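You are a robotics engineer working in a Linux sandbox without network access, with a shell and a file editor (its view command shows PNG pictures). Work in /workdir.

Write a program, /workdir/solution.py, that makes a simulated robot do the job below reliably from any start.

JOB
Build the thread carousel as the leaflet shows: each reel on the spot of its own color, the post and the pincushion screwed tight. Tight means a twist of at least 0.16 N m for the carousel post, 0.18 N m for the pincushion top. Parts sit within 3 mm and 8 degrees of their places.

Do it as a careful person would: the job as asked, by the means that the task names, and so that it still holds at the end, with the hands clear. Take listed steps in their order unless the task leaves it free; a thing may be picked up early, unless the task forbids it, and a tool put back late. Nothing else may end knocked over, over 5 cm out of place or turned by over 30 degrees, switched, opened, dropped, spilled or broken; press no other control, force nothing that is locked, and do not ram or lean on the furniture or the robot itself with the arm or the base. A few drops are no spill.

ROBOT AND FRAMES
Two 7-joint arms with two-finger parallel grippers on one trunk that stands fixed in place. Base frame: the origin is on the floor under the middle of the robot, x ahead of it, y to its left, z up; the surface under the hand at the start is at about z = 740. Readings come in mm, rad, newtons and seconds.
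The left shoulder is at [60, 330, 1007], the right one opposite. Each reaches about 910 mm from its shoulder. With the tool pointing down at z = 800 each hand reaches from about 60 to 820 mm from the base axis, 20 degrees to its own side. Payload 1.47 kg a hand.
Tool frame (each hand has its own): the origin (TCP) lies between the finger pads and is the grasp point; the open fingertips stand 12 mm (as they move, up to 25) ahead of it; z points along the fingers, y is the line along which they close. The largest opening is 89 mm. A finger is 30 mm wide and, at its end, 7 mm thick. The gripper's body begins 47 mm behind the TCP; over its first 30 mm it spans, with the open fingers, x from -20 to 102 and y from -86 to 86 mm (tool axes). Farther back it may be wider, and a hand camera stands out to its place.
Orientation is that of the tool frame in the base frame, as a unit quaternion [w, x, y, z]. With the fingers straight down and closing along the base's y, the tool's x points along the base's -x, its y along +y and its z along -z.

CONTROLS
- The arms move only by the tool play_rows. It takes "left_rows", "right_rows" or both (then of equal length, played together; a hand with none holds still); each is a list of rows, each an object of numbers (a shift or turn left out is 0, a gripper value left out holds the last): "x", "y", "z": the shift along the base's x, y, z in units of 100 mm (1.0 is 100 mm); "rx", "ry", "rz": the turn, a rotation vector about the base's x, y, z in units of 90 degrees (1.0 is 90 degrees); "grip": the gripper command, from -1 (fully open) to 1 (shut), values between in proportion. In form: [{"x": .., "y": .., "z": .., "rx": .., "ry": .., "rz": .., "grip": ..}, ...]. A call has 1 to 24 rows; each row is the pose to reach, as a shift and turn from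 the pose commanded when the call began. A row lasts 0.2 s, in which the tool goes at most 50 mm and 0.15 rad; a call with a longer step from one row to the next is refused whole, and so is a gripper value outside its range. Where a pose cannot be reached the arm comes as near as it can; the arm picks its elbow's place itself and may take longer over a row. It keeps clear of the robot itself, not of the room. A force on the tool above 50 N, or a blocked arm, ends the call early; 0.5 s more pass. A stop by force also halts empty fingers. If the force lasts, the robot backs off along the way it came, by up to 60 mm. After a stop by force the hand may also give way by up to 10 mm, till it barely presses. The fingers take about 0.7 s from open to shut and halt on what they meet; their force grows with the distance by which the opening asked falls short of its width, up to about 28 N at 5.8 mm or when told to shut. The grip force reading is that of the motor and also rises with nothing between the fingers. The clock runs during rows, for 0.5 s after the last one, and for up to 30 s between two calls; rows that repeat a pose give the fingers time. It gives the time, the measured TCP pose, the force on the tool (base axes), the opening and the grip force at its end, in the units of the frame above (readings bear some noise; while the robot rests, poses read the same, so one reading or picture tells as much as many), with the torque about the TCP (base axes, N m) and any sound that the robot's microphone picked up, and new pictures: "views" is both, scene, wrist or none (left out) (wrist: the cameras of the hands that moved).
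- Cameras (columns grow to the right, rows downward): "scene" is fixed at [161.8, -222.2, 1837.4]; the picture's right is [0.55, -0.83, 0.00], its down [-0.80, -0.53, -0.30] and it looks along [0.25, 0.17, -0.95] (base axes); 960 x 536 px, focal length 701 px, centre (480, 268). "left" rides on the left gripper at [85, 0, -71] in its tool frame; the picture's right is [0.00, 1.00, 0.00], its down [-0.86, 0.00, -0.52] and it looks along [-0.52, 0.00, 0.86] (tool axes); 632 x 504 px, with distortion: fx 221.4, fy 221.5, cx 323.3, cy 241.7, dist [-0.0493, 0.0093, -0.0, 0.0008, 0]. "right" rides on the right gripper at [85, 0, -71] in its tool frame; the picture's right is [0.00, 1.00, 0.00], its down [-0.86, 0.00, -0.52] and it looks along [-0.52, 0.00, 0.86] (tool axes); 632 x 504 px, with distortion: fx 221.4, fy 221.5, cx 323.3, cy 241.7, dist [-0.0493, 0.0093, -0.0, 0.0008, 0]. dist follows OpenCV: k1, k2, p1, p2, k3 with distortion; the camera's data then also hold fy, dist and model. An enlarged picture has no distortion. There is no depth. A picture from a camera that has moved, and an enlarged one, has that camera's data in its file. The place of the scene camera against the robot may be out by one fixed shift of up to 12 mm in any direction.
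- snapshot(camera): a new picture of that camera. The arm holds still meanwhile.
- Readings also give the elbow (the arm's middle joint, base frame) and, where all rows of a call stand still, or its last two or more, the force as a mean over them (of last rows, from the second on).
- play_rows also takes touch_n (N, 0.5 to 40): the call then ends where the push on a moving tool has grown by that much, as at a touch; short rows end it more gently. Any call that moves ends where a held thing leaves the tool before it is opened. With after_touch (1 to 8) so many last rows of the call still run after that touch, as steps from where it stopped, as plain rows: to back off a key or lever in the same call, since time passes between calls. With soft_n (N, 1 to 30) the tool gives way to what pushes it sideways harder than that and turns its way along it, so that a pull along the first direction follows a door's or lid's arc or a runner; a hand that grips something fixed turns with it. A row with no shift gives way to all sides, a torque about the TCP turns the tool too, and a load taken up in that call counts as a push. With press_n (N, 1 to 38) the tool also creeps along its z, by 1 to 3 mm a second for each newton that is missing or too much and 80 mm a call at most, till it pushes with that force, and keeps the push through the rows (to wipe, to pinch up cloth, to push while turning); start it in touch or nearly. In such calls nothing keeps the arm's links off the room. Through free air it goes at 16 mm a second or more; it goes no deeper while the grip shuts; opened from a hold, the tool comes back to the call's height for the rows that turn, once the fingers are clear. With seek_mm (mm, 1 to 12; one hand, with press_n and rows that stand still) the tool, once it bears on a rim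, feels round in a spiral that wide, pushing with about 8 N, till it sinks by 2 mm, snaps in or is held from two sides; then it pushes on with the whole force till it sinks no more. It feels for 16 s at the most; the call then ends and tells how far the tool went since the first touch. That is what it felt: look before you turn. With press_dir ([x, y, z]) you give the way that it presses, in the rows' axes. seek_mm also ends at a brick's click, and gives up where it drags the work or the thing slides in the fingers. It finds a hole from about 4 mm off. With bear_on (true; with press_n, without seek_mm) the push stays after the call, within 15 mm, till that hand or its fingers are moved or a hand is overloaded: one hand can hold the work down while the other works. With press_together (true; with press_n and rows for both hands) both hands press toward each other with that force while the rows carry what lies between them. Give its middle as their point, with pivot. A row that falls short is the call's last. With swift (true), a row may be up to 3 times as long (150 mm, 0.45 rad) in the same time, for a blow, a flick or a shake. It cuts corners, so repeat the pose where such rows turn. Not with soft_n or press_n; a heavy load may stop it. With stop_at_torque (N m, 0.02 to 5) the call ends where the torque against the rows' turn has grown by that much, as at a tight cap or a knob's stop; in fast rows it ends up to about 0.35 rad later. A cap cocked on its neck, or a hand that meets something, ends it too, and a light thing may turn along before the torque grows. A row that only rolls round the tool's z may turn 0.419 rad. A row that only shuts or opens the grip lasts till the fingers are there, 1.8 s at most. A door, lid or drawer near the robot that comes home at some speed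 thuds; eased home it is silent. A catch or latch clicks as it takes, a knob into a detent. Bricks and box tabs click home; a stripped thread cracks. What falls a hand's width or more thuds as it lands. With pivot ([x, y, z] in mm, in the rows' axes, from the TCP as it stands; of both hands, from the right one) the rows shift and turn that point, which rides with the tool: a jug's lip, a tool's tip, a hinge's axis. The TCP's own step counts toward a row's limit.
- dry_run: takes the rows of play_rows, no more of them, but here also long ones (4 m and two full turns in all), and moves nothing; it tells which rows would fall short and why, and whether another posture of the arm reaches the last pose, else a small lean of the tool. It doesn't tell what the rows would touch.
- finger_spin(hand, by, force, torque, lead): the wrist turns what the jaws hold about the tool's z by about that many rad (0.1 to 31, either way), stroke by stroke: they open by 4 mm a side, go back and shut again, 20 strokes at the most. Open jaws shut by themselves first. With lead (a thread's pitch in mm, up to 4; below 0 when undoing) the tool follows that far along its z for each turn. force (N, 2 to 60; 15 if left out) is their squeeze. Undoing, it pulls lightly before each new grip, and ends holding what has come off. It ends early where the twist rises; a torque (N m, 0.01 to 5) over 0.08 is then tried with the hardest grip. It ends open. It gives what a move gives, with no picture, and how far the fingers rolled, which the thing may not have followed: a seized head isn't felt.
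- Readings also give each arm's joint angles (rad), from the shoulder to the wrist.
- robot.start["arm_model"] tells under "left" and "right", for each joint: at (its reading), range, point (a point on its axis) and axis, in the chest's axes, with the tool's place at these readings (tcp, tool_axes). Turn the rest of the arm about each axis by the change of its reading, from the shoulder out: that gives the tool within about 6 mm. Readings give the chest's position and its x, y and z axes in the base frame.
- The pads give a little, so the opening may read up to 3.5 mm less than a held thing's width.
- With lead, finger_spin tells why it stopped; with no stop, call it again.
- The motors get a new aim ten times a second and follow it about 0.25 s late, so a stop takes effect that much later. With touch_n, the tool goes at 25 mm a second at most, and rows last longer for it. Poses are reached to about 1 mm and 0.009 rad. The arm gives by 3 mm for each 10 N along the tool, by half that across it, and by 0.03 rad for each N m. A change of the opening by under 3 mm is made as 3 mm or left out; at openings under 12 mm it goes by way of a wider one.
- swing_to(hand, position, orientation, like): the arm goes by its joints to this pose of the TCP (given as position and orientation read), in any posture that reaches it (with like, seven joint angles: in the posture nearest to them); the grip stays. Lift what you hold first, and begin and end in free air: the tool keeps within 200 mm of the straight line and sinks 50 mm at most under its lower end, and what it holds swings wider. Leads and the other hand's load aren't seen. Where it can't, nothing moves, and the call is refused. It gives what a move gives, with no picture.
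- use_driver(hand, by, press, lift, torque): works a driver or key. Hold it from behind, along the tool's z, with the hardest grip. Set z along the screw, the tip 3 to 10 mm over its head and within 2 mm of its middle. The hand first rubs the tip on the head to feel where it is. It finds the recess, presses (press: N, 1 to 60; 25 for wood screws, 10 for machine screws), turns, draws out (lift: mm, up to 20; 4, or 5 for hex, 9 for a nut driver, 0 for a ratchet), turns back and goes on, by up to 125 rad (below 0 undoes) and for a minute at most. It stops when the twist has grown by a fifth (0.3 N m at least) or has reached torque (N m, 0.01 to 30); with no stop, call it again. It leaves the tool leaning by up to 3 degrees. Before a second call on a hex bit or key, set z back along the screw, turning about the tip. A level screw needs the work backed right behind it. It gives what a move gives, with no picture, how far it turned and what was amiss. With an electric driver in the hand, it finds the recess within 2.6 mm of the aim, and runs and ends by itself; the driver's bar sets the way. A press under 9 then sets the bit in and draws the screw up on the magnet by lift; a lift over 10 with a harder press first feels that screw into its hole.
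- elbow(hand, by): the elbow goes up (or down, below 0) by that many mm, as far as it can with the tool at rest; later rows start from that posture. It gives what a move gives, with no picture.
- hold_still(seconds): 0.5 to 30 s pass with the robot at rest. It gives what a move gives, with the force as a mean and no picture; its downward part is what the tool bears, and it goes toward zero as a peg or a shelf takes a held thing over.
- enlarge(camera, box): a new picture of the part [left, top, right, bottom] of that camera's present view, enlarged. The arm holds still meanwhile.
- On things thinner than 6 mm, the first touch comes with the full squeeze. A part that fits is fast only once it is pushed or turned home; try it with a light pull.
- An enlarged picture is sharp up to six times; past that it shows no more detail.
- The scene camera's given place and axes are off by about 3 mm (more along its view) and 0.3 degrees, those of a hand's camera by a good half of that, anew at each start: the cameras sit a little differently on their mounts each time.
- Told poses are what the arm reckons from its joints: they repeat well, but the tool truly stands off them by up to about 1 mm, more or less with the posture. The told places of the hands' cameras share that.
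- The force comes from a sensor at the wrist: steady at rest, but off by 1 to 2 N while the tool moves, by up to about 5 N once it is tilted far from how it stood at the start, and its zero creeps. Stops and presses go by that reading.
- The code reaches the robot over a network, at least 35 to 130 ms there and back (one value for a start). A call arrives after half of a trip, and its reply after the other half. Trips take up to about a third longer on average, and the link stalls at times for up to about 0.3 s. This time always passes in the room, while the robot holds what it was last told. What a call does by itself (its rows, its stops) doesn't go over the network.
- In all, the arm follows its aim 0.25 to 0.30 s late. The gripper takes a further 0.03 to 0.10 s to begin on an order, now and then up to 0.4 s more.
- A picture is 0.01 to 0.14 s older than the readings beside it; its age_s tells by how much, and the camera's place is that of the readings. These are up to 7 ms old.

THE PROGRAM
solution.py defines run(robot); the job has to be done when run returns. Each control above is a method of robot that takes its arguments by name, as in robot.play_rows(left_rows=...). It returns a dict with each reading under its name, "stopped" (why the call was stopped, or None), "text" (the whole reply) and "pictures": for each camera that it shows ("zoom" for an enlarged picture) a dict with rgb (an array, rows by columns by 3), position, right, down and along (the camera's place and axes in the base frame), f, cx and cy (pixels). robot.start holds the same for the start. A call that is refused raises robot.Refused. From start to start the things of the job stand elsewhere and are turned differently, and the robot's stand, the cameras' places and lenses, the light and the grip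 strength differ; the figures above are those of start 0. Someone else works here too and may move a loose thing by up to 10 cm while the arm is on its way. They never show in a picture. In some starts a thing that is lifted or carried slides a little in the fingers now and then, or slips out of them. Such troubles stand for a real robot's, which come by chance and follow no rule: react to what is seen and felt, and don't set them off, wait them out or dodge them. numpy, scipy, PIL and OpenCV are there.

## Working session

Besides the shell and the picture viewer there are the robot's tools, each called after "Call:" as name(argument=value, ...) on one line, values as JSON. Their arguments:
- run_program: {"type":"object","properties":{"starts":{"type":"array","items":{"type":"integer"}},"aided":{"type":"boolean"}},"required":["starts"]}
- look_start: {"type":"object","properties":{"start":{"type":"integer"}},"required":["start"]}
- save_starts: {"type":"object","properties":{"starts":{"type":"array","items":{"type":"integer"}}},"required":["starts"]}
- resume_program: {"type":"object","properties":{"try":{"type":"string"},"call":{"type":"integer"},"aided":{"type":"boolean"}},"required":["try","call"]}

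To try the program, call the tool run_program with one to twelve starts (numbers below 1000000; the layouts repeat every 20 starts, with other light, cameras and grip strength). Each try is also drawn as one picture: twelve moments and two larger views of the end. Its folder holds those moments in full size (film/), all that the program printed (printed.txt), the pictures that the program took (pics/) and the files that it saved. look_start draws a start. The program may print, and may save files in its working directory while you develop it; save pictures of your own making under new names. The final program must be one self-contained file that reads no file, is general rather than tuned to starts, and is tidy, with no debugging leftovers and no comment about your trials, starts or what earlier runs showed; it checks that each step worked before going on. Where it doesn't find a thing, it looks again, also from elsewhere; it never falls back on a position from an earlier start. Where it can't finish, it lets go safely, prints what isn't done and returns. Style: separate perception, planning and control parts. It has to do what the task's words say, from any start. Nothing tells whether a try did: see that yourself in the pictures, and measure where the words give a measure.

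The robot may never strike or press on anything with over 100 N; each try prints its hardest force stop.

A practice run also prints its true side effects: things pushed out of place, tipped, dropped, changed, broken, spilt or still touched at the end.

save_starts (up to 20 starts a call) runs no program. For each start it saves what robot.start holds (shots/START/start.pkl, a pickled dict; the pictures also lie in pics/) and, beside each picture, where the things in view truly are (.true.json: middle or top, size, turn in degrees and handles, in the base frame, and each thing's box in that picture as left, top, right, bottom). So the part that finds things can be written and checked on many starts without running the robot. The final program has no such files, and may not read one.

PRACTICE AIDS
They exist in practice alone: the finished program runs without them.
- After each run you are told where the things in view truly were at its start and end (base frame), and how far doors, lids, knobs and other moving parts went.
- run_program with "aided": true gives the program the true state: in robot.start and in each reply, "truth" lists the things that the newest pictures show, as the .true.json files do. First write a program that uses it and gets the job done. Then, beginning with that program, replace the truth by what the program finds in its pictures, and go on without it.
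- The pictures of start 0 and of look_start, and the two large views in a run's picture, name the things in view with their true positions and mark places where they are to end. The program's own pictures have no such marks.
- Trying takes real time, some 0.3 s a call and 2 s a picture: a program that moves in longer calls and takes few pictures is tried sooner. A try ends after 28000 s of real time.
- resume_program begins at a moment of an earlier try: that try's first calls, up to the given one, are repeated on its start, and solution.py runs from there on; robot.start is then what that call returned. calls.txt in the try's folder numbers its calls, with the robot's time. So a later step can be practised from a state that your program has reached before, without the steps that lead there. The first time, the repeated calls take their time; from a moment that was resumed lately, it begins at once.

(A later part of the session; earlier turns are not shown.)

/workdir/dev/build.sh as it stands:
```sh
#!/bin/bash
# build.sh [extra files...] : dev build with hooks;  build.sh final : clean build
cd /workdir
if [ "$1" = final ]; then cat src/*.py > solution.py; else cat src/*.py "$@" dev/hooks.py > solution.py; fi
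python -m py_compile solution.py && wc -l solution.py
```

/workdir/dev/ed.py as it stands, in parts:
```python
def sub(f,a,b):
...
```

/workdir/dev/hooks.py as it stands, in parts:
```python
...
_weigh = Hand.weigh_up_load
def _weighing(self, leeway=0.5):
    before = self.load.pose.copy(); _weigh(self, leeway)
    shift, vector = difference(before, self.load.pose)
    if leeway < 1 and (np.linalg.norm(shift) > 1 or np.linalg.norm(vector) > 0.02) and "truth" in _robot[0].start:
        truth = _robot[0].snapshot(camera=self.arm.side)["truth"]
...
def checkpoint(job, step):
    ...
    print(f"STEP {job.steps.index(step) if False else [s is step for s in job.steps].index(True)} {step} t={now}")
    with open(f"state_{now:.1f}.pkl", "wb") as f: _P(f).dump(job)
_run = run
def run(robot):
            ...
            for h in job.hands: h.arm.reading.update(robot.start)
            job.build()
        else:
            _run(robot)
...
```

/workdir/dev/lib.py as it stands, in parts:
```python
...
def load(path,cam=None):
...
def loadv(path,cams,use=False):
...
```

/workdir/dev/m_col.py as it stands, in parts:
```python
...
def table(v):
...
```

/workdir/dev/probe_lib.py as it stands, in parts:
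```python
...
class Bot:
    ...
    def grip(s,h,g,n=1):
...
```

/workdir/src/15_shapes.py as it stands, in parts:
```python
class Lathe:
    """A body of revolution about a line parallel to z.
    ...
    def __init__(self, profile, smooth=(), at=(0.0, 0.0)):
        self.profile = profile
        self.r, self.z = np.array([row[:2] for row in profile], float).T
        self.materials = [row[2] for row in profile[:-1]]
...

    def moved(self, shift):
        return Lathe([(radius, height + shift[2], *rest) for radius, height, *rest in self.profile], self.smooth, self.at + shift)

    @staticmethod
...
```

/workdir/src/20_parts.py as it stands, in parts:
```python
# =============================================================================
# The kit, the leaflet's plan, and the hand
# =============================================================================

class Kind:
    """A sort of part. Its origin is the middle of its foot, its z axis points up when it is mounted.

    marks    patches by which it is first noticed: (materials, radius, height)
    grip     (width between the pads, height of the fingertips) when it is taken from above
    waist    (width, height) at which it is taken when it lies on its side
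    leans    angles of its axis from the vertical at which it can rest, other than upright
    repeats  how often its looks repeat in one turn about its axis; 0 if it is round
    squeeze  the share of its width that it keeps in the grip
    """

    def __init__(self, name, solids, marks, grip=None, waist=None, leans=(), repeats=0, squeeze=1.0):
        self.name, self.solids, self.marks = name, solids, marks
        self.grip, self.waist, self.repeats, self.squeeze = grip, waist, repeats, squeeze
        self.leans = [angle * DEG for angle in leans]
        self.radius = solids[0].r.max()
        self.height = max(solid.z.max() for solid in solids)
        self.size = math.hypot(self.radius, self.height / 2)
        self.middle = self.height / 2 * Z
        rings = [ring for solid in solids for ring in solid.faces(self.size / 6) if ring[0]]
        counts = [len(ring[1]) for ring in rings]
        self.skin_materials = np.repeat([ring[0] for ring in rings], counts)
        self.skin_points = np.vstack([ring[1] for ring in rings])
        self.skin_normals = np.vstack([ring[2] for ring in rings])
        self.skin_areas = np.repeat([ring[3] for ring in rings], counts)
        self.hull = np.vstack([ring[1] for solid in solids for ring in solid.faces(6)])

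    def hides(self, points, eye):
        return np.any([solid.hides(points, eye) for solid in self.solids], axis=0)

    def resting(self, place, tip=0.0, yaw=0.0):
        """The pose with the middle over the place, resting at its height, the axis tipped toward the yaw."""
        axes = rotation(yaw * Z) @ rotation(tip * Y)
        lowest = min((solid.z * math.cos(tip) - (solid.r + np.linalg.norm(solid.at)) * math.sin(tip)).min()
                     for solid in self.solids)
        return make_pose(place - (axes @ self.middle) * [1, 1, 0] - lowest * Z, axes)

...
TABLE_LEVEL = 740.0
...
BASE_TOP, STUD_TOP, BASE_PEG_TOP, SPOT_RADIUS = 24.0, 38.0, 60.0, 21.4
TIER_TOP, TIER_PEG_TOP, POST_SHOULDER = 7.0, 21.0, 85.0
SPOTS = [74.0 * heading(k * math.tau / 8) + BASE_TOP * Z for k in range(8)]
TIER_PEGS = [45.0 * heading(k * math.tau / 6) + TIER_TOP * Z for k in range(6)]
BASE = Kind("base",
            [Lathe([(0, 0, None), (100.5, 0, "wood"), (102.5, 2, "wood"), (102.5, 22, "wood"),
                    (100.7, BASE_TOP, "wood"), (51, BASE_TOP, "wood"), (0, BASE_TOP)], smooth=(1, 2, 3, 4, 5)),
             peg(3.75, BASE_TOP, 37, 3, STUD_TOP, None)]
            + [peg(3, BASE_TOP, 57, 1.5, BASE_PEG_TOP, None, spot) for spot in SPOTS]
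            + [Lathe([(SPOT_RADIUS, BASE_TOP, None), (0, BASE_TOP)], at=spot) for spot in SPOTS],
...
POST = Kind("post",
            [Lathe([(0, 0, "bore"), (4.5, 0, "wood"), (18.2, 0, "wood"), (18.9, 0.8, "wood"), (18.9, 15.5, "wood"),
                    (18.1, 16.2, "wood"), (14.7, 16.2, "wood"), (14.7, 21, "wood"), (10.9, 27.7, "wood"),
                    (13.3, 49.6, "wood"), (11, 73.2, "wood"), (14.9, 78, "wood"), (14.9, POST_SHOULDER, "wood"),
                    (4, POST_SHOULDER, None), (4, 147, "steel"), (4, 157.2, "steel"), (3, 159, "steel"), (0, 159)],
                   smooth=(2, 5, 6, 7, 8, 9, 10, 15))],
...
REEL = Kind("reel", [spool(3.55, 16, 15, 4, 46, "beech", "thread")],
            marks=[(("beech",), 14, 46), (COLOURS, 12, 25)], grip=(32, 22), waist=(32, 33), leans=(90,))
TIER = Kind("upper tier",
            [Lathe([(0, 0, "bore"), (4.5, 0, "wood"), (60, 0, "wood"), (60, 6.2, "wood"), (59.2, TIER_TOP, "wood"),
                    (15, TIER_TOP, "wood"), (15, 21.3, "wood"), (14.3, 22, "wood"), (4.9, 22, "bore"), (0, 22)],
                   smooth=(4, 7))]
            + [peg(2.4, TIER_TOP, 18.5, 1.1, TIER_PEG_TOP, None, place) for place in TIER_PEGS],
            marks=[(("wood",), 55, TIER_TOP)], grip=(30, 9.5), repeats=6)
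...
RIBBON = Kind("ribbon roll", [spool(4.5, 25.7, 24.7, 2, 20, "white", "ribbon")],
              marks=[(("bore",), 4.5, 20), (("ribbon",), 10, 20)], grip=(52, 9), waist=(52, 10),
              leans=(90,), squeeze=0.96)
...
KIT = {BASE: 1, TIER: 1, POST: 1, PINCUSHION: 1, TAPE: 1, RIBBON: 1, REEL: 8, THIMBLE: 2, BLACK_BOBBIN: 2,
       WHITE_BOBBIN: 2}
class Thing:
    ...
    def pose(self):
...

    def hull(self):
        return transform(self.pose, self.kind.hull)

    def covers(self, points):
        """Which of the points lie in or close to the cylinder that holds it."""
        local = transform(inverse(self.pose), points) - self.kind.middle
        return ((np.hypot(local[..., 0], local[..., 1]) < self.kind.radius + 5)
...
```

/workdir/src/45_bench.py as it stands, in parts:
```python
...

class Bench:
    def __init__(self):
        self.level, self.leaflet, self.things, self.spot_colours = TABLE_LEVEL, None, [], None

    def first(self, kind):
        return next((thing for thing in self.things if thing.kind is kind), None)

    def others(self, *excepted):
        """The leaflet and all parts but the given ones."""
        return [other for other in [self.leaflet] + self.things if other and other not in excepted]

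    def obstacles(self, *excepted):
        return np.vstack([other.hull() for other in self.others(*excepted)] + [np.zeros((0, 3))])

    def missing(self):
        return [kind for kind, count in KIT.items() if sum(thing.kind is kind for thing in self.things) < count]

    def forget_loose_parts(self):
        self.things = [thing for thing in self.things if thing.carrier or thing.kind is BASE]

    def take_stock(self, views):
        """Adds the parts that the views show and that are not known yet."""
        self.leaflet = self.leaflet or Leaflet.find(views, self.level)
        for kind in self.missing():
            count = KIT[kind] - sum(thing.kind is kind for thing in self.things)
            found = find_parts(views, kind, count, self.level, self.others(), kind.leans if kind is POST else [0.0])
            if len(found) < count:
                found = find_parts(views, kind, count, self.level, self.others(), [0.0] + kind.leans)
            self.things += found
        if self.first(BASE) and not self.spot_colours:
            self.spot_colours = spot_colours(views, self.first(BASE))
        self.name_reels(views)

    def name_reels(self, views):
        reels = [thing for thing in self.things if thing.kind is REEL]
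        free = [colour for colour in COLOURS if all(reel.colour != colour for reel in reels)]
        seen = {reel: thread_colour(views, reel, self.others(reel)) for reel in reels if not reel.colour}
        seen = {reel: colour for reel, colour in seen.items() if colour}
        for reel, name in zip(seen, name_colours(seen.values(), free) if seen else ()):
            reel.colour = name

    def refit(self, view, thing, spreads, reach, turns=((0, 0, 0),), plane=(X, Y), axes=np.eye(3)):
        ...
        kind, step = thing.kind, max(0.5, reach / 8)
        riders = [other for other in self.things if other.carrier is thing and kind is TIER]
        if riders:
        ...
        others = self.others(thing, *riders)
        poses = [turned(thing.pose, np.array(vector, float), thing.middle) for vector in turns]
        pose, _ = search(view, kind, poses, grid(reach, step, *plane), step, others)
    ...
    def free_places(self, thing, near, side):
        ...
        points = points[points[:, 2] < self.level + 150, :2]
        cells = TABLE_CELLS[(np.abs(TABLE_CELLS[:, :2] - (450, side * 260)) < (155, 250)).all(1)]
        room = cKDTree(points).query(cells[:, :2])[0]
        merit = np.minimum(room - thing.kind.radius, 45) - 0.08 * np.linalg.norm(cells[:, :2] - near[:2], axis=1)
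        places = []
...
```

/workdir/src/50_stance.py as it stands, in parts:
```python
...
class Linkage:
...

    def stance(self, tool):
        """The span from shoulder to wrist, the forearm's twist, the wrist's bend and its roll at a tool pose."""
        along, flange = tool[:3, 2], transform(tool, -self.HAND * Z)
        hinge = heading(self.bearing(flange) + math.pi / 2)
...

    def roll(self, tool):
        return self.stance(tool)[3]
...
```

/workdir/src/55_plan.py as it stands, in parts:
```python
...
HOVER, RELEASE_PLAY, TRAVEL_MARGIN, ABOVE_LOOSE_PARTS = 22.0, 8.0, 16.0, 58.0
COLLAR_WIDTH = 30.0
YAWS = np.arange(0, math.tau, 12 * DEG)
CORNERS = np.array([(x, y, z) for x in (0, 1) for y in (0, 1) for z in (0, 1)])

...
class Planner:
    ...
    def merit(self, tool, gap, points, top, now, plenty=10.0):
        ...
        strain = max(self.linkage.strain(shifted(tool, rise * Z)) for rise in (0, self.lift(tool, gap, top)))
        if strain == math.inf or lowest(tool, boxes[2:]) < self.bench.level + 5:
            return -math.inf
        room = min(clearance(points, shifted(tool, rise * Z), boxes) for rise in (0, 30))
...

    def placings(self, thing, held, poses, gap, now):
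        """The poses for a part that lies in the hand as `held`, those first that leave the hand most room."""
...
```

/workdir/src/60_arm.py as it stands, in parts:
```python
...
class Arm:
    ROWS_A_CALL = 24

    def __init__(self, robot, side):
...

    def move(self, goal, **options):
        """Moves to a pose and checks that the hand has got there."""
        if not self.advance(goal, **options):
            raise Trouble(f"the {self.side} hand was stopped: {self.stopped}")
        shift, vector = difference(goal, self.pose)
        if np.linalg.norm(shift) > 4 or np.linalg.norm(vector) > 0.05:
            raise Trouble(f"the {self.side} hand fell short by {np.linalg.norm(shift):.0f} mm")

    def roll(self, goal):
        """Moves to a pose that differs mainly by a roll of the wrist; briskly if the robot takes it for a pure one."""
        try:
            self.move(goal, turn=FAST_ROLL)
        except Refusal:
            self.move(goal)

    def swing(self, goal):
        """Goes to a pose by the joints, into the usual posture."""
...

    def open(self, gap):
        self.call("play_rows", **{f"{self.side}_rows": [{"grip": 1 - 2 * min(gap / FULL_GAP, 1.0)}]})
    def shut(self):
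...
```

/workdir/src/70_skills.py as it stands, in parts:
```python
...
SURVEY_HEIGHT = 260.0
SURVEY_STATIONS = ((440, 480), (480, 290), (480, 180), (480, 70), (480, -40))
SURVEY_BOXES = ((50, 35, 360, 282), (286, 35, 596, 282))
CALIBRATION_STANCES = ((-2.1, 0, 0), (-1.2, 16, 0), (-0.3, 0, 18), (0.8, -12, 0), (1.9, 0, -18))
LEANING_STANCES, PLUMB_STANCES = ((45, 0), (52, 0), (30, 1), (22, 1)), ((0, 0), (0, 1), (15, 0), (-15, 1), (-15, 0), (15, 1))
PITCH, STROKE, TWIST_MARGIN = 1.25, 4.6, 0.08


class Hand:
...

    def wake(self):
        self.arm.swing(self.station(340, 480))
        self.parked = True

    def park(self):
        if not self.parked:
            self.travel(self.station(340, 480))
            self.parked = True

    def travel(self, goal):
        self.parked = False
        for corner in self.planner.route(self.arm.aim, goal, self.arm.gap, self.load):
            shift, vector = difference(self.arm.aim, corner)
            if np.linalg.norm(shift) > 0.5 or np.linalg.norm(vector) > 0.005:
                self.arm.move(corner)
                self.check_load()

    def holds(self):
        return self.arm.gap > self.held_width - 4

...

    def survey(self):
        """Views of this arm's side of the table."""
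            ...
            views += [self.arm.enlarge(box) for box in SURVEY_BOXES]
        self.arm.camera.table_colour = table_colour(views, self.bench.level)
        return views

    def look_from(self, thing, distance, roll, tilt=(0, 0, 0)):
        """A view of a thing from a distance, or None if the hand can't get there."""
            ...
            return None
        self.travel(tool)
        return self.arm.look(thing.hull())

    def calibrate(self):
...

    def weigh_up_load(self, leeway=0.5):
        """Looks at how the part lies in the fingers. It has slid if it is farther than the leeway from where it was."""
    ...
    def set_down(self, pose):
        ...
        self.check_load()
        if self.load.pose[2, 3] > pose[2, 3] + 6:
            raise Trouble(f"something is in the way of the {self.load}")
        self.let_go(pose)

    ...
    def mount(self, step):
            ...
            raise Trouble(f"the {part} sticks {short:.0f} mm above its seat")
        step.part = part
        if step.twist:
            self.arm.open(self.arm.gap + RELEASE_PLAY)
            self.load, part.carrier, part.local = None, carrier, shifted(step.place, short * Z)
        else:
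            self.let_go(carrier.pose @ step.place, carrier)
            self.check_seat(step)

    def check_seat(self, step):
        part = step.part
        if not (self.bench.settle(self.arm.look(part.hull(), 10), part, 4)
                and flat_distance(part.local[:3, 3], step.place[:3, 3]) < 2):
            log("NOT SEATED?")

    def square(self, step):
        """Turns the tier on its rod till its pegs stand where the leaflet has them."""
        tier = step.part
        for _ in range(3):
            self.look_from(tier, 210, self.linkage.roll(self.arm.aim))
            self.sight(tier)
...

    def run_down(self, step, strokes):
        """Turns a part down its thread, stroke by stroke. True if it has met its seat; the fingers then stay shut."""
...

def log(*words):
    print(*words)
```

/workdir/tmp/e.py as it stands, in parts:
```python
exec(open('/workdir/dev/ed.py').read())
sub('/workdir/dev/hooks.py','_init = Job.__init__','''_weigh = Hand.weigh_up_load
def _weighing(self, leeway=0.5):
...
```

```bash
cd /workdir && cp -r src tmp/src_020 && cat > tmp/e1.py <<'EOF'
exec(open('/workdir/dev/ed.py').read())
# ---- shapes / parts
sub('15_shapes.py','''    def moved(self, shift):
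        return Lathe([(radius, height + shift[2], *rest) for radius, height, *rest in self.profile], self.smooth, self.at + shift)
''','''    def placed(self, pose, colour=None):
        """The same body at an upright pose, its thread in a given colour."""
        materials = [colour if material == "thread" else material for material in self.materials] + [None]
        return Lathe(list(zip(self.r, self.z + pose[2, 3], materials)), self.smooth, transform(pose, self.at))
''')
sub('15_shapes.py','''        self.profile = profile
''','')
sub('20_parts.py','''    def hull(self):
        return transform(self.pose, self.kind.hull)
''','''    def hull(self):
        return transform(self.pose, self.kind.hull)

    def rests_on(self, other):
        return self.carrier is other or isinstance(self.carrier, Thing) and self.carrier.rests_on(other)
''')
# ---- bench
between('45_bench.py','class Bench:','    def name_reels','''class Bench:
    """The table, the leaflet and the parts. The base is laid out on the table's middle line."""

    def __init__(self):
        self.level, self.middle_line = TABLE_LEVEL, 0.0
        self.leaflet, self.things, self.spot_colours = None, [], None
        self.touched = np.zeros((0, 3))

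    def first(self, kind):
        return next((thing for thing in self.things if thing.kind is kind), None)

    def others(self, *excepted):
        """The leaflet and all parts but the given ones."""
        return [other for other in [self.leaflet] + self.things if other and other not in excepted]

    def obstacles(self, *excepted):
        """Points all over the known things, and those where something unseen was touched."""
        return np.vstack([other.hull() for other in self.others(*excepted)] + [self.touched])

    def missing(self):
        return [kind for kind, count in KIT.items() if sum(thing.kind is kind for thing in self.things) < count]

    @property
    def complete(self):
        return not self.missing() and all(thing.colour for thing in self.things if thing.kind is REEL)

    def forget_loose_parts(self):
        self.things = [thing for thing in self.things if thing.carrier or thing.kind is BASE]
        self.touched = self.touched[:0]

    def riders(self, carrier):
        return [thing for thing in self.things if thing.rests_on(carrier)]

    def assembly(self, carrier):
        """A part together with all that is mounted on it, as one kind that looks different from every side."""
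        kind, into = carrier.kind, inverse(carrier.pose)
        solids = [solid.placed(into @ thing.pose, thing.colour) for thing in self.riders(carrier) for solid in thing.kind.solids]
        if kind is BASE:
            solids += [Lathe([(SPOT_RADIUS, BASE_TOP, colour), (0, BASE_TOP)], at=spot)
                       for spot, colour in zip(SPOTS, self.spot_colours)]
        return Kind(kind.name, kind.solids + solids, kind.marks, repeats=1)

    def take_stock(self, views):
        """Adds the parts that the views show and that are not known yet."""
        self.leaflet = Leaflet.find(views, self.level) or self.leaflet
        self.track_base(views)
        for kind in self.missing():
            count = KIT[kind] - sum(thing.kind is kind for thing in self.things)
            found = find_parts(views, kind, count, self.level, self.others(), kind.leans if kind is POST else [0.0])
            if len(found) < count:
                found = find_parts(views, kind, count, self.level, self.others(), [0.0] + kind.leans)
            self.things += found
        base = self.first(BASE)
        if base and not self.spot_colours:
            self.spot_colours, self.middle_line = spot_colours(views, base), base.middle[1]
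        self.name_reels(views)

    def track_base(self, views):
        """Finds the base, with what is on it, anew if it has been moved or turned."""
        base = self.first(BASE)
        if not base:
            return
        kind, others = self.assembly(base), self.others(base, *self.riders(base))
        views = sorted(views, key=lambda view: -view.shows(base.hull()).mean())[:5]
        if max(refine(view, kind, base.pose, (2, 2, 0.3, 0.001, 0.001, 0.02), 3, others).quality for view in views[:3]) < SURE_FIT:
            for found in find_parts(views, kind, 1, self.level, others, [0.0]):
                base.pose = found.pose

''')
between('45_bench.py','''        riders = [other for other in self.things if other.carrier is thing''','''        poses = [turned(''','''        riders = self.riders(thing) if kind is TIER else []
        kind, others = self.assembly(thing) if riders else kind, self.others(thing, *riders)
''')
sub('45_bench.py','''        cells = TABLE_CELLS[(np.abs(TABLE_CELLS[:, :2] - (450, side * 260)) < (155, 250)).all(1)]
''','''        cells = TABLE_CELLS[(np.abs(TABLE_CELLS[:, :2] - (450, side * 260)) < (155, 250)).all(1)
                            & (np.abs(TABLE_CELLS[:, 1] - self.middle_line) < 450)]
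''')
# ---- stance / plan
sub('50_stance.py','''    def stance(self, tool):
''','''    def flange(self, tool):
        return transform(tool, -self.HAND * Z)

    def sway(self, tool, elbow):
        """How far the elbow stands beside the upright plane through the shoulder and the flange."""
        return abs((elbow - self.shoulder) @ heading(self.bearing(self.flange(tool)) + math.pi / 2))

    def stance(self, tool):
''')
sub('50_stance.py','along, flange = tool[:3, 2], transform(tool, -self.HAND * Z)','along, flange = tool[:3, 2], self.flange(tool)')
sub('55_plan.py','''        if strain == math.inf or lowest(tool, boxes[2:]) < self.bench.level + 5:
''','''        aside = abs(self.linkage.flange(tool)[1] - self.bench.middle_line)
        if strain == math.inf or aside > HALF_SPAN or lowest(tool, boxes[2:]) < self.bench.level + 5:
''')
sub('55_plan.py','COLLAR_WIDTH = 30.0\n','COLLAR_WIDTH = 30.0\nHALF_SPAN = 600.0\n')
# ---- arm
between('60_arm.py','''    def move(self, goal''','''    def roll(self''','''    def move(self, goal, **options):
        """Moves to a pose and checks that the hand has got there."""
        for _ in range(2):
            if not self.advance(goal, **options):
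                raise Trouble(f"the {self.side} hand was stopped: {self.stopped}")
            shift, vector = difference(goal, self.pose)
            if np.linalg.norm(shift) < 3 and np.linalg.norm(vector) < 0.05:
                return
        raise Trouble(f"the {self.side} hand fell short by {np.linalg.norm(shift):.0f} mm")

    def turn(self, angle, centre, step, **options):
        """Turns the hand clockwise about the upright through a point, in one go."""
        angles = np.linspace(0, angle, math.ceil(angle / step) + 1)[1:]
        return self.play([turned(self.aim, -part * Z, centre) for part in angles], **options)

''')
sub('60_arm.py','''    def open(self, gap):''','''    def raise_elbow(self):
        """Brings the elbow back up if it has wandered off to one side."""
        if self.linkage.sway(self.pose, np.array(self.read("elbow"))) > self.MOST_SWAY:
            log("  elbow", self.side, self.linkage.sway(self.pose, np.array(self.read("elbow"))).round(), self.read("joint angles"), self.read("position"))
            self.call("elbow", hand=self.side, by=200)
            log("     ->", self.linkage.sway(self.pose, np.array(self.read("elbow"))).round(), self.read("joint angles"), self.read("position"))

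    def open(self, gap):''')
sub('60_arm.py','    ROWS_A_CALL = 24\n','    ROWS_A_CALL, MOST_SWAY = 24, 70.0\n')
EOF
python tmp/e1.py && cat dev/lib.py
```

```text
import sys,pickle,glob,os,time,json
for f in sorted(glob.glob('/workdir/src/*.py')): exec(compile(open(f).read(),f,'exec'))
np.set_printoptions(precision=2,suppress=True,linewidth=180)
def load(path,cam=None):
    d=pickle.load(open(path+'.pkl','rb')); d['rgb']=cv2.imread(path+'.png')[...,::-1].copy()
    v=View(d,cam or Camera(),make_pose(d['tcp'],d['R']),d['gap']); v.name=path; v.d=d; return v
def truth(i):
    th={}
    for f in glob.glob(f'/workdir/shots/{i%20}/pics/*.true.json'):
        for t in json.load(open(f))['things']: th[(t['name'],tuple(t['centre']))]=t
    return list(th)
def draw(view,things,others=()):
    im=view.rgb[...,::-1].copy()
    for kind,pose in things:
        sc=view.scale(transform(pose,kind.middle))
        for u in outline(view,kind,pose,others,max(6/sc,.5))[1]: cv2.circle(im,(int(round(u[0])),int(round(u[1]))),1,(255,255,0),-1)
    return im
def mont(ims,out,cols,w=None):
    ims=list(ims)
    if w: ims=[cv2.resize(i,(w,int(w*ims[0].shape[0]/ims[0].shape[1])),interpolation=cv2.INTER_AREA) for i in ims]
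    while len(ims)%cols: ims.append(ims[0]*0)
    cv2.imwrite(out,np.vstack([np.hstack(ims[i:i+cols]) for i in range(0,len(ims),cols)]))
def tablecol(views):
    g=np.array([[x,y,740] for x in range(250,620,12) for y in range(-600,600,12)],float)
    return np.median(np.vstack([sample(v.rgb,v.project(g[v.frames(g)])) for v in views if v.frames(g).any()]),0)
def survey_views(run):
    out=[]
    for h in 'lr':
        cam=Camera(); vs=[load(f'{run}/s{h}{k}{ab}',cam) for k in range(3) for ab in 'ab']; cam.table_colour=tablecol(vs); out+=vs
    return out
def loadv(path,cams,use=False):
    d=pickle.load(open(path+'.pkl','rb')); d['rgb']=cv2.imread(path+'.jpg')[...,::-1].copy()
    cam=cams.setdefault(d['side'],Camera())
    if use: cam.correction=d['correction']; cam.table_colour=d['table']
    v=View(d,cam,make_pose(d['tcp'],d['R']),d['gap']); v.name=path; v.d=d; return v
def survey8(run,n=16):
    cams={}; vs=[loadv(f'{run}/v{k:03d}',cams) for k in range(n)]
    for c in cams.values(): c.table_colour=table_colour([v for v in vs if v.camera is c],740)
    return vs
def one(path): return loadv(path,{},True)
```

```bash
cd /workdir && cat > tmp/e2.py <<'EOF'
exec(open('/workdir/dev/ed.py').read())
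between('45_bench.py','    def track_base','    def name_reels','''    def track_base(self, views):
        """Finds the base anew, with what is on it, in case it has been moved or turned."""
        base = self.first(BASE)
        if base:
            views = sorted(views, key=lambda view: -view.shows(base.hull()).mean())[:3]
            for found in find_parts(views, self.assembly(base), 1, self.level, self.others(base, *self.riders(base)), [0.0]):
                log("  base", difference(base.pose, found.pose), round(float(found.quality), 2))
                base.pose = found.pose

''')
f='70_skills.py'
between(f,'SURVEY_STATIONS =','SURVEY_BOXES','''SURVEY_STATIONS = ((440, 400), (480, 290), (480, 180), (480, 70), (480, -40))
SURVEY_SHIFTS = ((0, 0), (-100, -50), (60, -25))
''')
sub(f,'PITCH, STROKE, TWIST_MARGIN = 1.25, 4.6, 0.08\n','STROKE, TWIST_MARGIN = 4.6, 0.08\n')
between(f,'    def wake(self):','    def holds(self):','''    def wake(self):
        self.arm.swing(self.station(340, 400))
        self.parked = True

    def park(self):
        if not self.parked:
            self.travel(self.station(340, 400 + np.clip(self.sign * self.bench.middle_line, 0, 100)))
            self.parked = True

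    def travel(self, goal):
        self.parked = False
        for corner in self.planner.route(self.arm.aim, goal, self.arm.gap, self.load):
            shift, vector = difference(self.arm.aim, corner)
            if np.linalg.norm(shift) > 0.5 or np.linalg.norm(vector) > 0.005:
                self.arm.move(corner)
                self.arm.raise_elbow()
                self.check_load()

''')
between(f,'    def survey(self):','        self.arm.camera.table_colour','''    def survey(self, shift):
        """Views of this arm's side of the table."""
        views = []
        for x, y in np.add(SURVEY_STATIONS, shift):
            self.travel(self.station(x, y))
            views += [self.arm.enlarge(box) for box in SURVEY_BOXES]
''')
sub(f,'''    def look_from(self, thing, distance, roll, tilt=(0, 0, 0)):''','''    def look_from(self, thing, distance, roll, tilt=(0, 0, 0), margin=15.0):''')
sub(f,'''        self.travel(tool)
        return self.arm.look(thing.hull())
''','''        self.travel(tool)
        return self.arm.look(thing.hull(), margin)
''')
sub(f,'def weigh_up_load(self, leeway=0.5):','def weigh_up_load(self, leeway=1.0):')
sub('/workdir/dev/hooks.py','def _weighing(self, leeway=0.5):','def _weighing(self, leeway=1.0):')
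sub('/workdir/dev/hooks.py','if leeway < 1 and','if leeway < 2 and')
sub(f,'''        if self.load.pose[2, 3] > pose[2, 3] + 6:
''','''        if self.load.pose[2, 3] > pose[2, 3] + 6:
            self.bench.touched = np.vstack([self.bench.touched, transform(pose, self.load.kind.hull)])
''')
between(f,'''        step.part = part
        if step.twist:''','    def square(self','''        step.part = part
        if step.twist:
            self.arm.open(self.arm.gap + RELEASE_PLAY)
            self.load, part.carrier, part.local = None, carrier, shifted(step.place, short * Z)
        else:
            self.let_go(carrier.pose @ step.place, carrier)

    def sees_seated(self, step):
        """Whether the step's part is to be seen in its place: from here, or else from other sides."""
        part, expected = step.part, step.part.local
        for roll in (None, -1.5, 0.0, 1.5):
            view = self.arm.look(part.hull(), 10) if roll is None else self.look_from(part, 200, roll)
            if view and self.bench.settle(view, part, 4) and flat_distance(part.local[:3, 3], step.place[:3, 3]) < 2:
                return True
            log("NOT SEATED?")
            part.local = expected
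        return False

''')
between(f,'    def run_down(self','def log(','''    def grip_for_stroke(self, part):
        """Shuts the fingers on a part that stands on its thread, the wrist rolled back for a stroke."""
        width, start = part.kind.grip[0], partial(self.rolled, part, -STROKE / 2)
        if np.linalg.norm(difference(self.arm.aim, start())[0]) > 20:
            self.close_on(part, start, width + 22, width)
        else:
            self.arm.roll(start())
            self.arm.shut()

    def run_down(self, step, angle, play, **options):
        """Turns a part down its thread by an angle, stroke by stroke, unless a stroke is stopped."""
        part, strokes = step.part, math.ceil(angle / STROKE)
        for _ in range(strokes):
            self.grip_for_stroke(part)
            part.local = shifted(part.local, -min(PITCH * angle / strokes / math.tau, (part.local - step.place)[2, 3]) * Z)
            goal = self.rolled(part, angle / strokes - STROKE / 2)
            ran = self.arm.advance(goal, **options) if options else self.arm.roll(goal) or True
            log("  stroke", ran, self.arm.read("position"), self.arm.gap, self.arm.read("ft_force"), self.arm.read("torque"))
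            self.arm.open(self.arm.gap + play)
            if not ran:
                return

    def screw_post(self, step):
        """Spins the post down by its rod, which slips in the fingers once it is seated, and tightens it by its collar."""
        post, gap = step.part, COLLAR_WIDTH + 16
        self.run_down(step, POST_THREAD + STROKE, RELEASE_PLAY)
        self.arm.open(gap)
        self.arm.move(shifted(self.arm.aim, 70 * Z))
        post.local = step.place
        yaw = next((yaw for yaw in self.planner.collar_yaws(post, gap, self.arm.aim)
                    if self.reaches(collar_grasp(post, yaw), collar_grasp(post, yaw - 1))), None)
        if yaw is None:
            raise Trouble("the hand can't get at the post's collar")
        rise = self.planner.lift(collar_grasp(post, yaw), gap, post.top)
        self.travel(shifted(collar_grasp(post, yaw), rise * Z))
        self.arm.move(collar_grasp(post, yaw))
        self.bench.settle(self.arm.look(post.hull(), 8), post, 3)
        idle, twist = self.twist(post.middle), 0.0
        self.arm.shut()
        for angle in (0.55, 0.2, 0.2):
            if twist < step.twist + TWIST_MARGIN:
                self.arm.turn(angle, post.middle, 0.04, press_n=8, press_dir=[0, 0, -1])
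                twist = self.twist(post.middle) - idle
                log("  twists", angle, round(twist, 2), "idle", round(idle, 2), self.arm.read("ft_force"), self.arm.read("position"))
        self.arm.open(gap)
        self.arm.move(shifted(self.arm.aim, rise * Z))
        view = self.look_from(post.carrier, 280, self.linkage.roll(self.arm.aim), margin=45)
        self.bench.track_base([view] if view else [])
        return twist

    def screw_top(self, step):
        """Runs the pincushion down to just short of its seat, and takes it home in brisk turns, which don't judder."""
        top = step.part
        self.run_down(step, TOP_THREAD - 1.5, 18, stop_at_torque=0.12)
        top.local = step.place
        self.grip_for_stroke(top)
        left, angle, twist = STROKE, 1.85, 0.0
        while angle < left and twist < step.twist + TWIST_MARGIN:
            self.arm.turn(angle, self.arm.aim[:3, 3], FAST_ROLL)
            twist, left = self.twist(top.middle), left - angle
            log("  twists", angle, round(twist, 2), self.arm.read("ft_force"))
            angle = 0.7 if twist < 0.1 else 0.35
        self.arm.open(top.kind.grip[0] + 18)
        self.arm.move(shifted(self.arm.aim, 60 * Z))
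        return twist

    def screw(self, step):
        """Screws a part that stands on its thread tight."""
        twist = self.screw_post(step) if step.kind is POST else self.screw_top(step)
        if twist < step.twist + TWIST_MARGIN / 2:
            raise Trouble(f"the {step} has taken a twist of only {twist:.2f} N m")


''')
sub('20_parts.py','SPOTS = [74.0','PITCH, POST_THREAD, TOP_THREAD = 1.25, 27.5, 19.2\nSPOTS = [74.0')
sub('55_plan.py','''    def placings(self''','''    def collar_yaws(self, post, gap, now):
        """Yaws from which the post's collar can be taken and turned on by a radian, the best first."""
        points = self.near(post.middle, post)
        return best_first((min(self.merit(collar_grasp(post, yaw - turn), gap, points, post.top, now) for turn in (0, 1))
                           - 2 * abs(self.linkage.roll(collar_grasp(post, yaw - 0.5))), yaw) for yaw in YAWS)

    def placings(self''')
open('/workdir/src/80_job.py','w').write('''

# =============================================================================
# The job
# =============================================================================

ATTEMPTS = 5


class Job:
    def __init__(self, robot):
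        self.bench = Bench()
        self.hands = [Hand(robot, side, self.bench) for side in ("left", "right")]
        self.steps = []

    def engage(self, hand):
        """Gets the other arm out of the way, and this one into its usual posture."""
        for other in self.hands:
            if other is not hand:
                other.park()
        if abs(hand.arm.read("joint angles")[2]) > 1.3:
            log(" posture", hand.arm.read("joint angles"))
            hand.park()
            hand.wake()
        return hand

    def handiest(self, thing):
        return sorted(self.hands, key=lambda hand: -hand.sign * thing.middle[1])

    def at_work(self):
        """The hand that is over the table, or else the one that is nearer to the carousel."""
        return self.engage(min(self.handiest(self.bench.first(BASE)), key=lambda hand: hand.parked))

    def review(self):
        """Looks over the whole table; from other places as well, as long as a part is missing."""
        for shift in SURVEY_SHIFTS:
            views = [view for hand in self.hands for view in self.engage(hand).survey(shift)]
            before = list(self.bench.things)
            if shift is SURVEY_SHIFTS[0]:
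                self.bench.forget_loose_parts()
            self.bench.take_stock(views)
            log("stock", [k.name for k in self.bench.missing()], views[0].name)
            log([(str(t), t.middle.round().tolist(), round(lean(t.pose) / DEG), round(float(t.quality), 2)) for t in self.bench.things
                 if not t.carrier and not any(o.kind is t.kind and np.linalg.norm(o.middle - t.middle) < 8 for o in before)])
            if self.bench.complete:
                return

    def persist(self, action):
        """Does an action. After a trouble it frees the hands, looks over the table anew and tries again."""
        for attempt in range(1, ATTEMPTS + 1):
            try:
                if attempt > 1:
                    for hand in sorted(self.hands, key=lambda hand: hand.parked):
                        hand.withdraw()
                    self.review()
                return action()
            except Trouble as trouble:
                print(f"TROUBLE: {trouble}.")
        raise Trouble(f"{ATTEMPTS} attempts have failed")

    def prepare(self):
        if not self.bench.things:
            for hand in self.hands:
                hand.wake()
            self.review()
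        if not self.bench.first(BASE):
            raise Trouble("the base is not to be seen")
        for hand in self.hands[::-1]:
            self.engage(hand).calibrate()
        self.steps = leaflet_steps(self.bench.spot_colours)

    def fetch(self, step):
        """Takes the part for a step from the table, and returns the hand that holds it."""
        part = next((thing for thing in self.bench.things
                     if thing.kind is step.kind and thing.colour == step.colour and not thing.carrier), None)
        if not part:
            raise Trouble(f"no {step} is to be seen")
        hands = self.handiest(part)
        if not part.standing and not any(self.engage(hand).stand_up(part) for hand in hands):
            raise Trouble(f"neither hand can stand the {part} up")
        hand = next((hand for hand in hands if self.engage(hand).pick(part)), None)
        if not hand:
            raise Trouble(f"neither hand can get at the {part}")
        return hand

    def confirm(self, step):
        """Checks that the step's part is in its place, and strikes it off if it isn't."""
        if not self.at_work().sees_seated(step):
            self.bench.things.remove(step.part)
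            step.part = None
        return bool(step.part)

    def do(self, step):
        checkpoint(self, step)
        if not step.part and step.kind in self.bench.missing():
            step.part = Thing(step.kind, step.place, step.colour, self.bench.first(step.carrier))
            self.bench.things.append(step.part)
            self.confirm(step)
        if step.kind is RIBBON and not step.part:
            self.at_work().square(next(step for step in self.steps if step.kind is TIER))
        if not step.part:
            self.fetch(step).mount(step)
        if step.twist:
            self.at_work().screw(step)
        if not self.confirm(step):
            raise Trouble(f"the {step} is not in its place")
        step.done = True

    def build(self):
        for step in self.steps:
            if not step.done:
                self.persist(partial(self.do, step))
        hand, step = self.at_work(), next(step for step in self.steps if step.kind is TIER)
        hand.look_from(step.part, 230, 1.5)
        hand.sight(step.part)
        log("FINAL skew", step.skew / DEG)

    def finish(self):
        """Puts down whatever is still held, parks the hands, and tells what is left undone."""
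        for hand in sorted(self.hands, key=lambda hand: hand.parked):
            for _ in range(ATTEMPTS):
                try:
                    hand.withdraw()
                    break
                except Trouble as trouble:
                    print(f"TROUBLE: {trouble}.")
        undone = [str(step) for step in self.steps if not step.done] if self.steps else ["the whole carousel"]
        print(f"NOT done: {', '.join(undone)}." if undone else "The carousel is built.")


def checkpoint(job, step):
    pass


def run(robot):
    job = Job(robot)
    try:
        job.persist(job.prepare)
        job.build()
    except Trouble as trouble:
        print(f"Giving up: {trouble}.")
    finally:
        job.finish()
''')
sub('/workdir/dev/hooks.py','''            job.build()
''','''            for k, v in vars(Bench()).items(): job.bench.__dict__.setdefault(k, v)
            job.bench.middle_line = job.bench.first(BASE).middle[1]
            try: job.build()
            finally: job.finish()
''')
sub('/workdir/dev/hooks.py','''    with open(f"state_{now''','''    if [s is step for s in job.steps].index(True) >= globals().get("STOP_AT", 99): raise SystemError("dev stop")
    with open(f"state_{now''')
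EOF
python tmp/e2.py && dev/build.sh && grep -n "stock" runs/020_start*/printed.txt runs/019_start*/printed.txt | cut -c1-120
```

```text
1984 solution.py
runs/020_start1/printed.txt:1:stock [] v000
runs/020_start1/printed.txt:15:stock [] v033
runs/020_start10/printed.txt:1:stock [] v000
runs/020_start10/printed.txt:49:stock [] v045
runs/020_start10/printed.txt:60:stock [] v069
runs/020_start10/printed.txt:71:stock [] v093
runs/020_start10/printed.txt:77:stock [] v114
runs/020_start11/printed.txt:1:stock [] v000
runs/020_start11/printed.txt:238:stock [] v135
runs/020_start2/printed.txt:1:stock [] v000
runs/020_start2/printed.txt:38:stock [] v038
runs/020_start6/printed.txt:1:stock [] v000
runs/020_start7/printed.txt:1:stock [] v000
runs/020_start7/printed.txt:171:stock [] v104
runs/020_start8/printed.txt:1:stock [] v000
runs/020_start8/printed.txt:61:stock [] v052
runs/020_start9/printed.txt:1:stock [] v000
runs/019_start0/printed.txt:1:stock [] v000
runs/019_start0/printed.txt:47:stock [] v043
runs/019_start0/printed.txt:139:stock [] v101
runs/019_start0/printed.txt:156:stock [] v126
runs/019_start0/printed.txt:180:stock [] v153
runs/019_start0/printed.txt:289:stock [] v206
runs/019_start2/printed.txt:1:stock [] v000
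runs/019_start3/printed.txt:1:stock [] v000
runs/019_start3/printed.txt:132:stock [] v078
runs/019_start4/printed.txt:1:stock [] v000
runs/019_start4/printed.txt:136:stock [] v083
runs/019_start4/printed.txt:172:stock [] v112
runs/019_start4/printed.txt:193:stock [] v137
runs/019_start5/printed.txt:1:stock [] v000
runs/019_start5/printed.txt:163:stock [] v090
runs/019_start5/printed.txt:250:stock [] v148
runs/019_start6/printed.txt:1:stock [] v000
runs/019_start6/printed.txt:85:stock [] v059
runs/019_start6/printed.txt:134:stock [] v099
```

```bash
cd /workdir && cat > dev/t_track.py <<'EOF'
exec(open('/workdir/dev/lib.py').read())
_CL={c.__name__:c for c in (Job,Hand,Arm,Planner,Bench,Thing,Step,Leaflet,Linkage,Camera)}
class _U(pickle.Unpickler):
    def persistent_load(self,p):
        return {"kind":lambda:next(k for k in KIT if k.name==p[1]),"robot":lambda:None,"class":lambda:_CL[p[1]],"rgb":lambda:np.zeros(p[1],np.uint8)}[p[0]]()
def state(run,t):
    fs=sorted(glob.glob(f'runs/{run}/state_*.pkl'),key=lambda f:float(f.split('_')[-1][:-4]))
    f=[f for f in fs if float(f.split('_')[-1][:-4])>=t][0]
    return _U(open(f,'rb')).load()
if __name__=='__main__':
  for run,v0 in (('020_start11',135),('020_start7',104),('020_start10',45),('020_start8',52)):
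    cams={}; vs=[loadv(f'runs/{run}/v{k:03d}',cams,True) for k in range(v0,v0+20)]
    job=state(run,vs[-1].d['time']); b=job.bench; b.touched=np.zeros((0,3)); b.forget_loose_parts()
    base=b.first(BASE); p0=base.pose.copy(); base.pose=turned(shifted(p0,np.array([50,-70,0])),0.9*Z,base.middle+[50,-70,0])
    t=time.time(); b.track_base(vs); print(run,len(b.things),difference(p0,base.pose),round(time.time()-t,1))
EOF
python dev/t_track.py
```

```text
  base (array([-49.98,  70.26,  -0.26]), array([ 0. ,  0. , -0.9])) 0.54
020_start11 19 (array([ 0.02,  0.27, -0.26]), array([ 0.,  0., -0.])) 14.4
  base (array([-50.04,  69.86,   0.08]), array([ 0. ,  0. , -0.9])) 0.61
020_start7 14 (array([-0.04, -0.14,  0.08]), array([ 0.,  0., -0.])) 11.5
  base (array([-49.6 ,  70.58,   0.3 ]), array([ 0.  ,  0.  , -1.44])) 0.66
020_start10 2 (array([0.4 , 0.58, 0.3 ]), array([ 0.  , -0.  , -0.54])) 2.9
  base (array([-49.61,  70.25,   0.05]), array([ 0. , -0. , -0.9])) 0.68
020_start8 4 (array([0.39, 0.24, 0.05]), array([ 0., -0.,  0.])) 3.6
```

```bash
cd /workdir && echo "STOP_AT = 2" > tmp/stop.py && dev/build.sh tmp/stop.py
```

```text
1985 solution.py
```

Call:
run_program(starts=[10,1], aided=true)

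```text
start 10: the program ran to its end; ended at 262 s after 175 calls; force stops 0; side effects: none; picture: runs/034_start10/film.png
truly, at the start (base frame, mm): quilting thread reel middle [257.0, 202.0, 763.0], turned 101.0 degrees; quilting thread reel middle [355.0, 259.0, 763.0], turned -147.0 degrees; quilting thread reel middle [394.0, 152.0, 763.0], turned 162.0 degrees; quilting thread reel middle [517.0, 344.0, 763.0], turned 114.0 degrees; quilting thread reel middle [413.0, 403.0, 763.0], turned 38.0 degrees; quilting thread reel middle [515.0, 221.0, 763.0], turned 142.0 degrees; quilting thread reel middle [351.0, 93.0, 763.0], turned -177.0 degrees; quilting thread reel middle [243.0, 39.0, 763.0], turned -5.0 degrees; upper tier middle [486.0, -275.0, 751.0], turned -94.0 degrees; brass thimble middle [578.0, -275.0, 751.0], turned 69.0 degrees; wound bobbin middle [290.0, -503.0, 746.0], turned -44.0 degrees; wound bobbin middle [286.0, -67.0, 746.0], turned -87.0 degrees; brass thimble middle [498.0, -500.0, 751.0], turned 107.0 degrees; wound bobbin middle [639.0, -249.0, 746.0], turned -74.0 degrees; wound bobbin middle [319.0, -202.0, 746.0], turned -177.0 degrees; ribbon roll middle [356.0, -392.0, 750.0], turned -49.0 degrees
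truly, at the end (base frame, mm): quilting thread reel middle [257.0, 202.0, 763.0], turned 101.0 degrees; quilting thread reel middle [355.0, 259.0, 763.0], turned -147.0 degrees; quilting thread reel middle [394.0, 152.0, 763.0], turned 162.0 degrees; quilting thread reel middle [517.0, 344.0, 763.0], turned 114.0 degrees; quilting thread reel middle [413.0, 403.0, 763.0], turned 38.0 degrees; quilting thread reel middle [477.0, 2.0, 787.0], turned 165.0 degrees; quilting thread reel middle [351.0, 93.0, 763.0], turned -177.0 degrees; quilting thread reel middle [243.0, 39.0, 763.0], turned -5.0 degrees; upper tier middle [486.0, -275.0, 751.0], turned -94.0 degrees; brass thimble middle [578.0, -275.0, 751.0], turned 69.0 degrees; wound bobbin middle [290.0, -503.0, 746.0], turned -44.0 degrees; wound bobbin middle [286.0, -67.0, 746.0], turned -87.0 degrees; brass thimble middle [498.0, -500.0, 751.0], turned 107.0 degrees; wound bobbin middle [639.0, -249.0, 746.0], turned -74.0 degrees; wound bobbin middle [319.0, -202.0, 746.0], turned -177.0 degrees; ribbon roll middle [356.0, -392.0, 750.0], turned -49.0 degrees

start 1: the program ran to its end; ended at 326 s after 228 calls; force stops 0; side effects: none; picture: runs/034_start1/film.png
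truly, at the start (base frame, mm): quilting thread reel middle [476.0, 185.0, 763.0], turned -138.0 degrees; quilting thread reel middle [323.0, 186.0, 763.0], turned -102.0 degrees; quilting thread reel middle [252.0, 298.0, 763.0], turned 42.0 degrees; quilting thread reel middle [384.0, 218.0, 763.0], turned 149.0 degrees; quilting thread reel middle [262.0, 213.0, 763.0], turned 123.0 degrees; quilting thread reel middle [341.0, 304.0, 763.0], turned 173.0 degrees; quilting thread reel middle [454.0, 325.0, 763.0], turned 139.0 degrees; quilting thread reel middle [582.0, 92.0, 763.0], turned 118.0 degrees; upper tier middle [440.0, -227.0, 751.0], turned 116.0 degrees; brass thimble middle [556.0, -237.0, 751.0], turned 132.0 degrees; wound bobbin middle [503.0, -465.0, 746.0], turned -143.0 degrees; wound bobbin middle [299.0, -197.0, 746.0], turned 107.0 degrees; brass thimble middle [594.0, -121.0, 751.0], turned 27.0 degrees; wound bobbin middle [543.0, -343.0, 746.0], turned 166.0 degrees; wound bobbin middle [406.0, -351.0, 746.0], turned 153.0 degrees; ribbon roll middle [251.0, -330.0, 750.0], turned -111.0 degrees
truly, at the end (base frame, mm): quilting thread reel middle [476.0, 185.0, 763.0], turned -138.0 degrees; quilting thread reel middle [323.0, 186.0, 763.0], turned -102.0 degrees; quilting thread reel middle [252.0, 298.0, 763.0], turned 42.0 degrees; quilting thread reel middle [384.0, 218.0, 763.0], turned 149.0 degrees; quilting thread reel middle [262.0, 213.0, 763.0], turned 123.0 degrees; quilting thread reel middle [477.0, 52.0, 787.0], turned -177.0 degrees; quilting thread reel middle [454.0, 325.0, 763.0], turned 139.0 degrees; quilting thread reel middle [582.0, 92.0, 763.0], turned 118.0 degrees; upper tier middle [440.0, -227.0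, 751.0], turned 116.0 degrees; brass thimble middle [556.0, -237.0, 751.0], turned 132.0 degrees; wound bobbin middle [503.0, -465.0, 746.0], turned -143.0 degrees; wound bobbin middle [299.0, -197.0, 746.0], turned 107.0 degrees; brass thimble middle [594.0, -121.0, 751.0], turned 27.0 degrees; wound bobbin middle [543.0, -343.0, 746.0], turned 166.0 degrees; wound bobbin middle [405.0, -347.0, 746.0], turned 153.0 degrees; ribbon roll middle [251.0, -330.0, 750.0], turned -111.0 degrees
```

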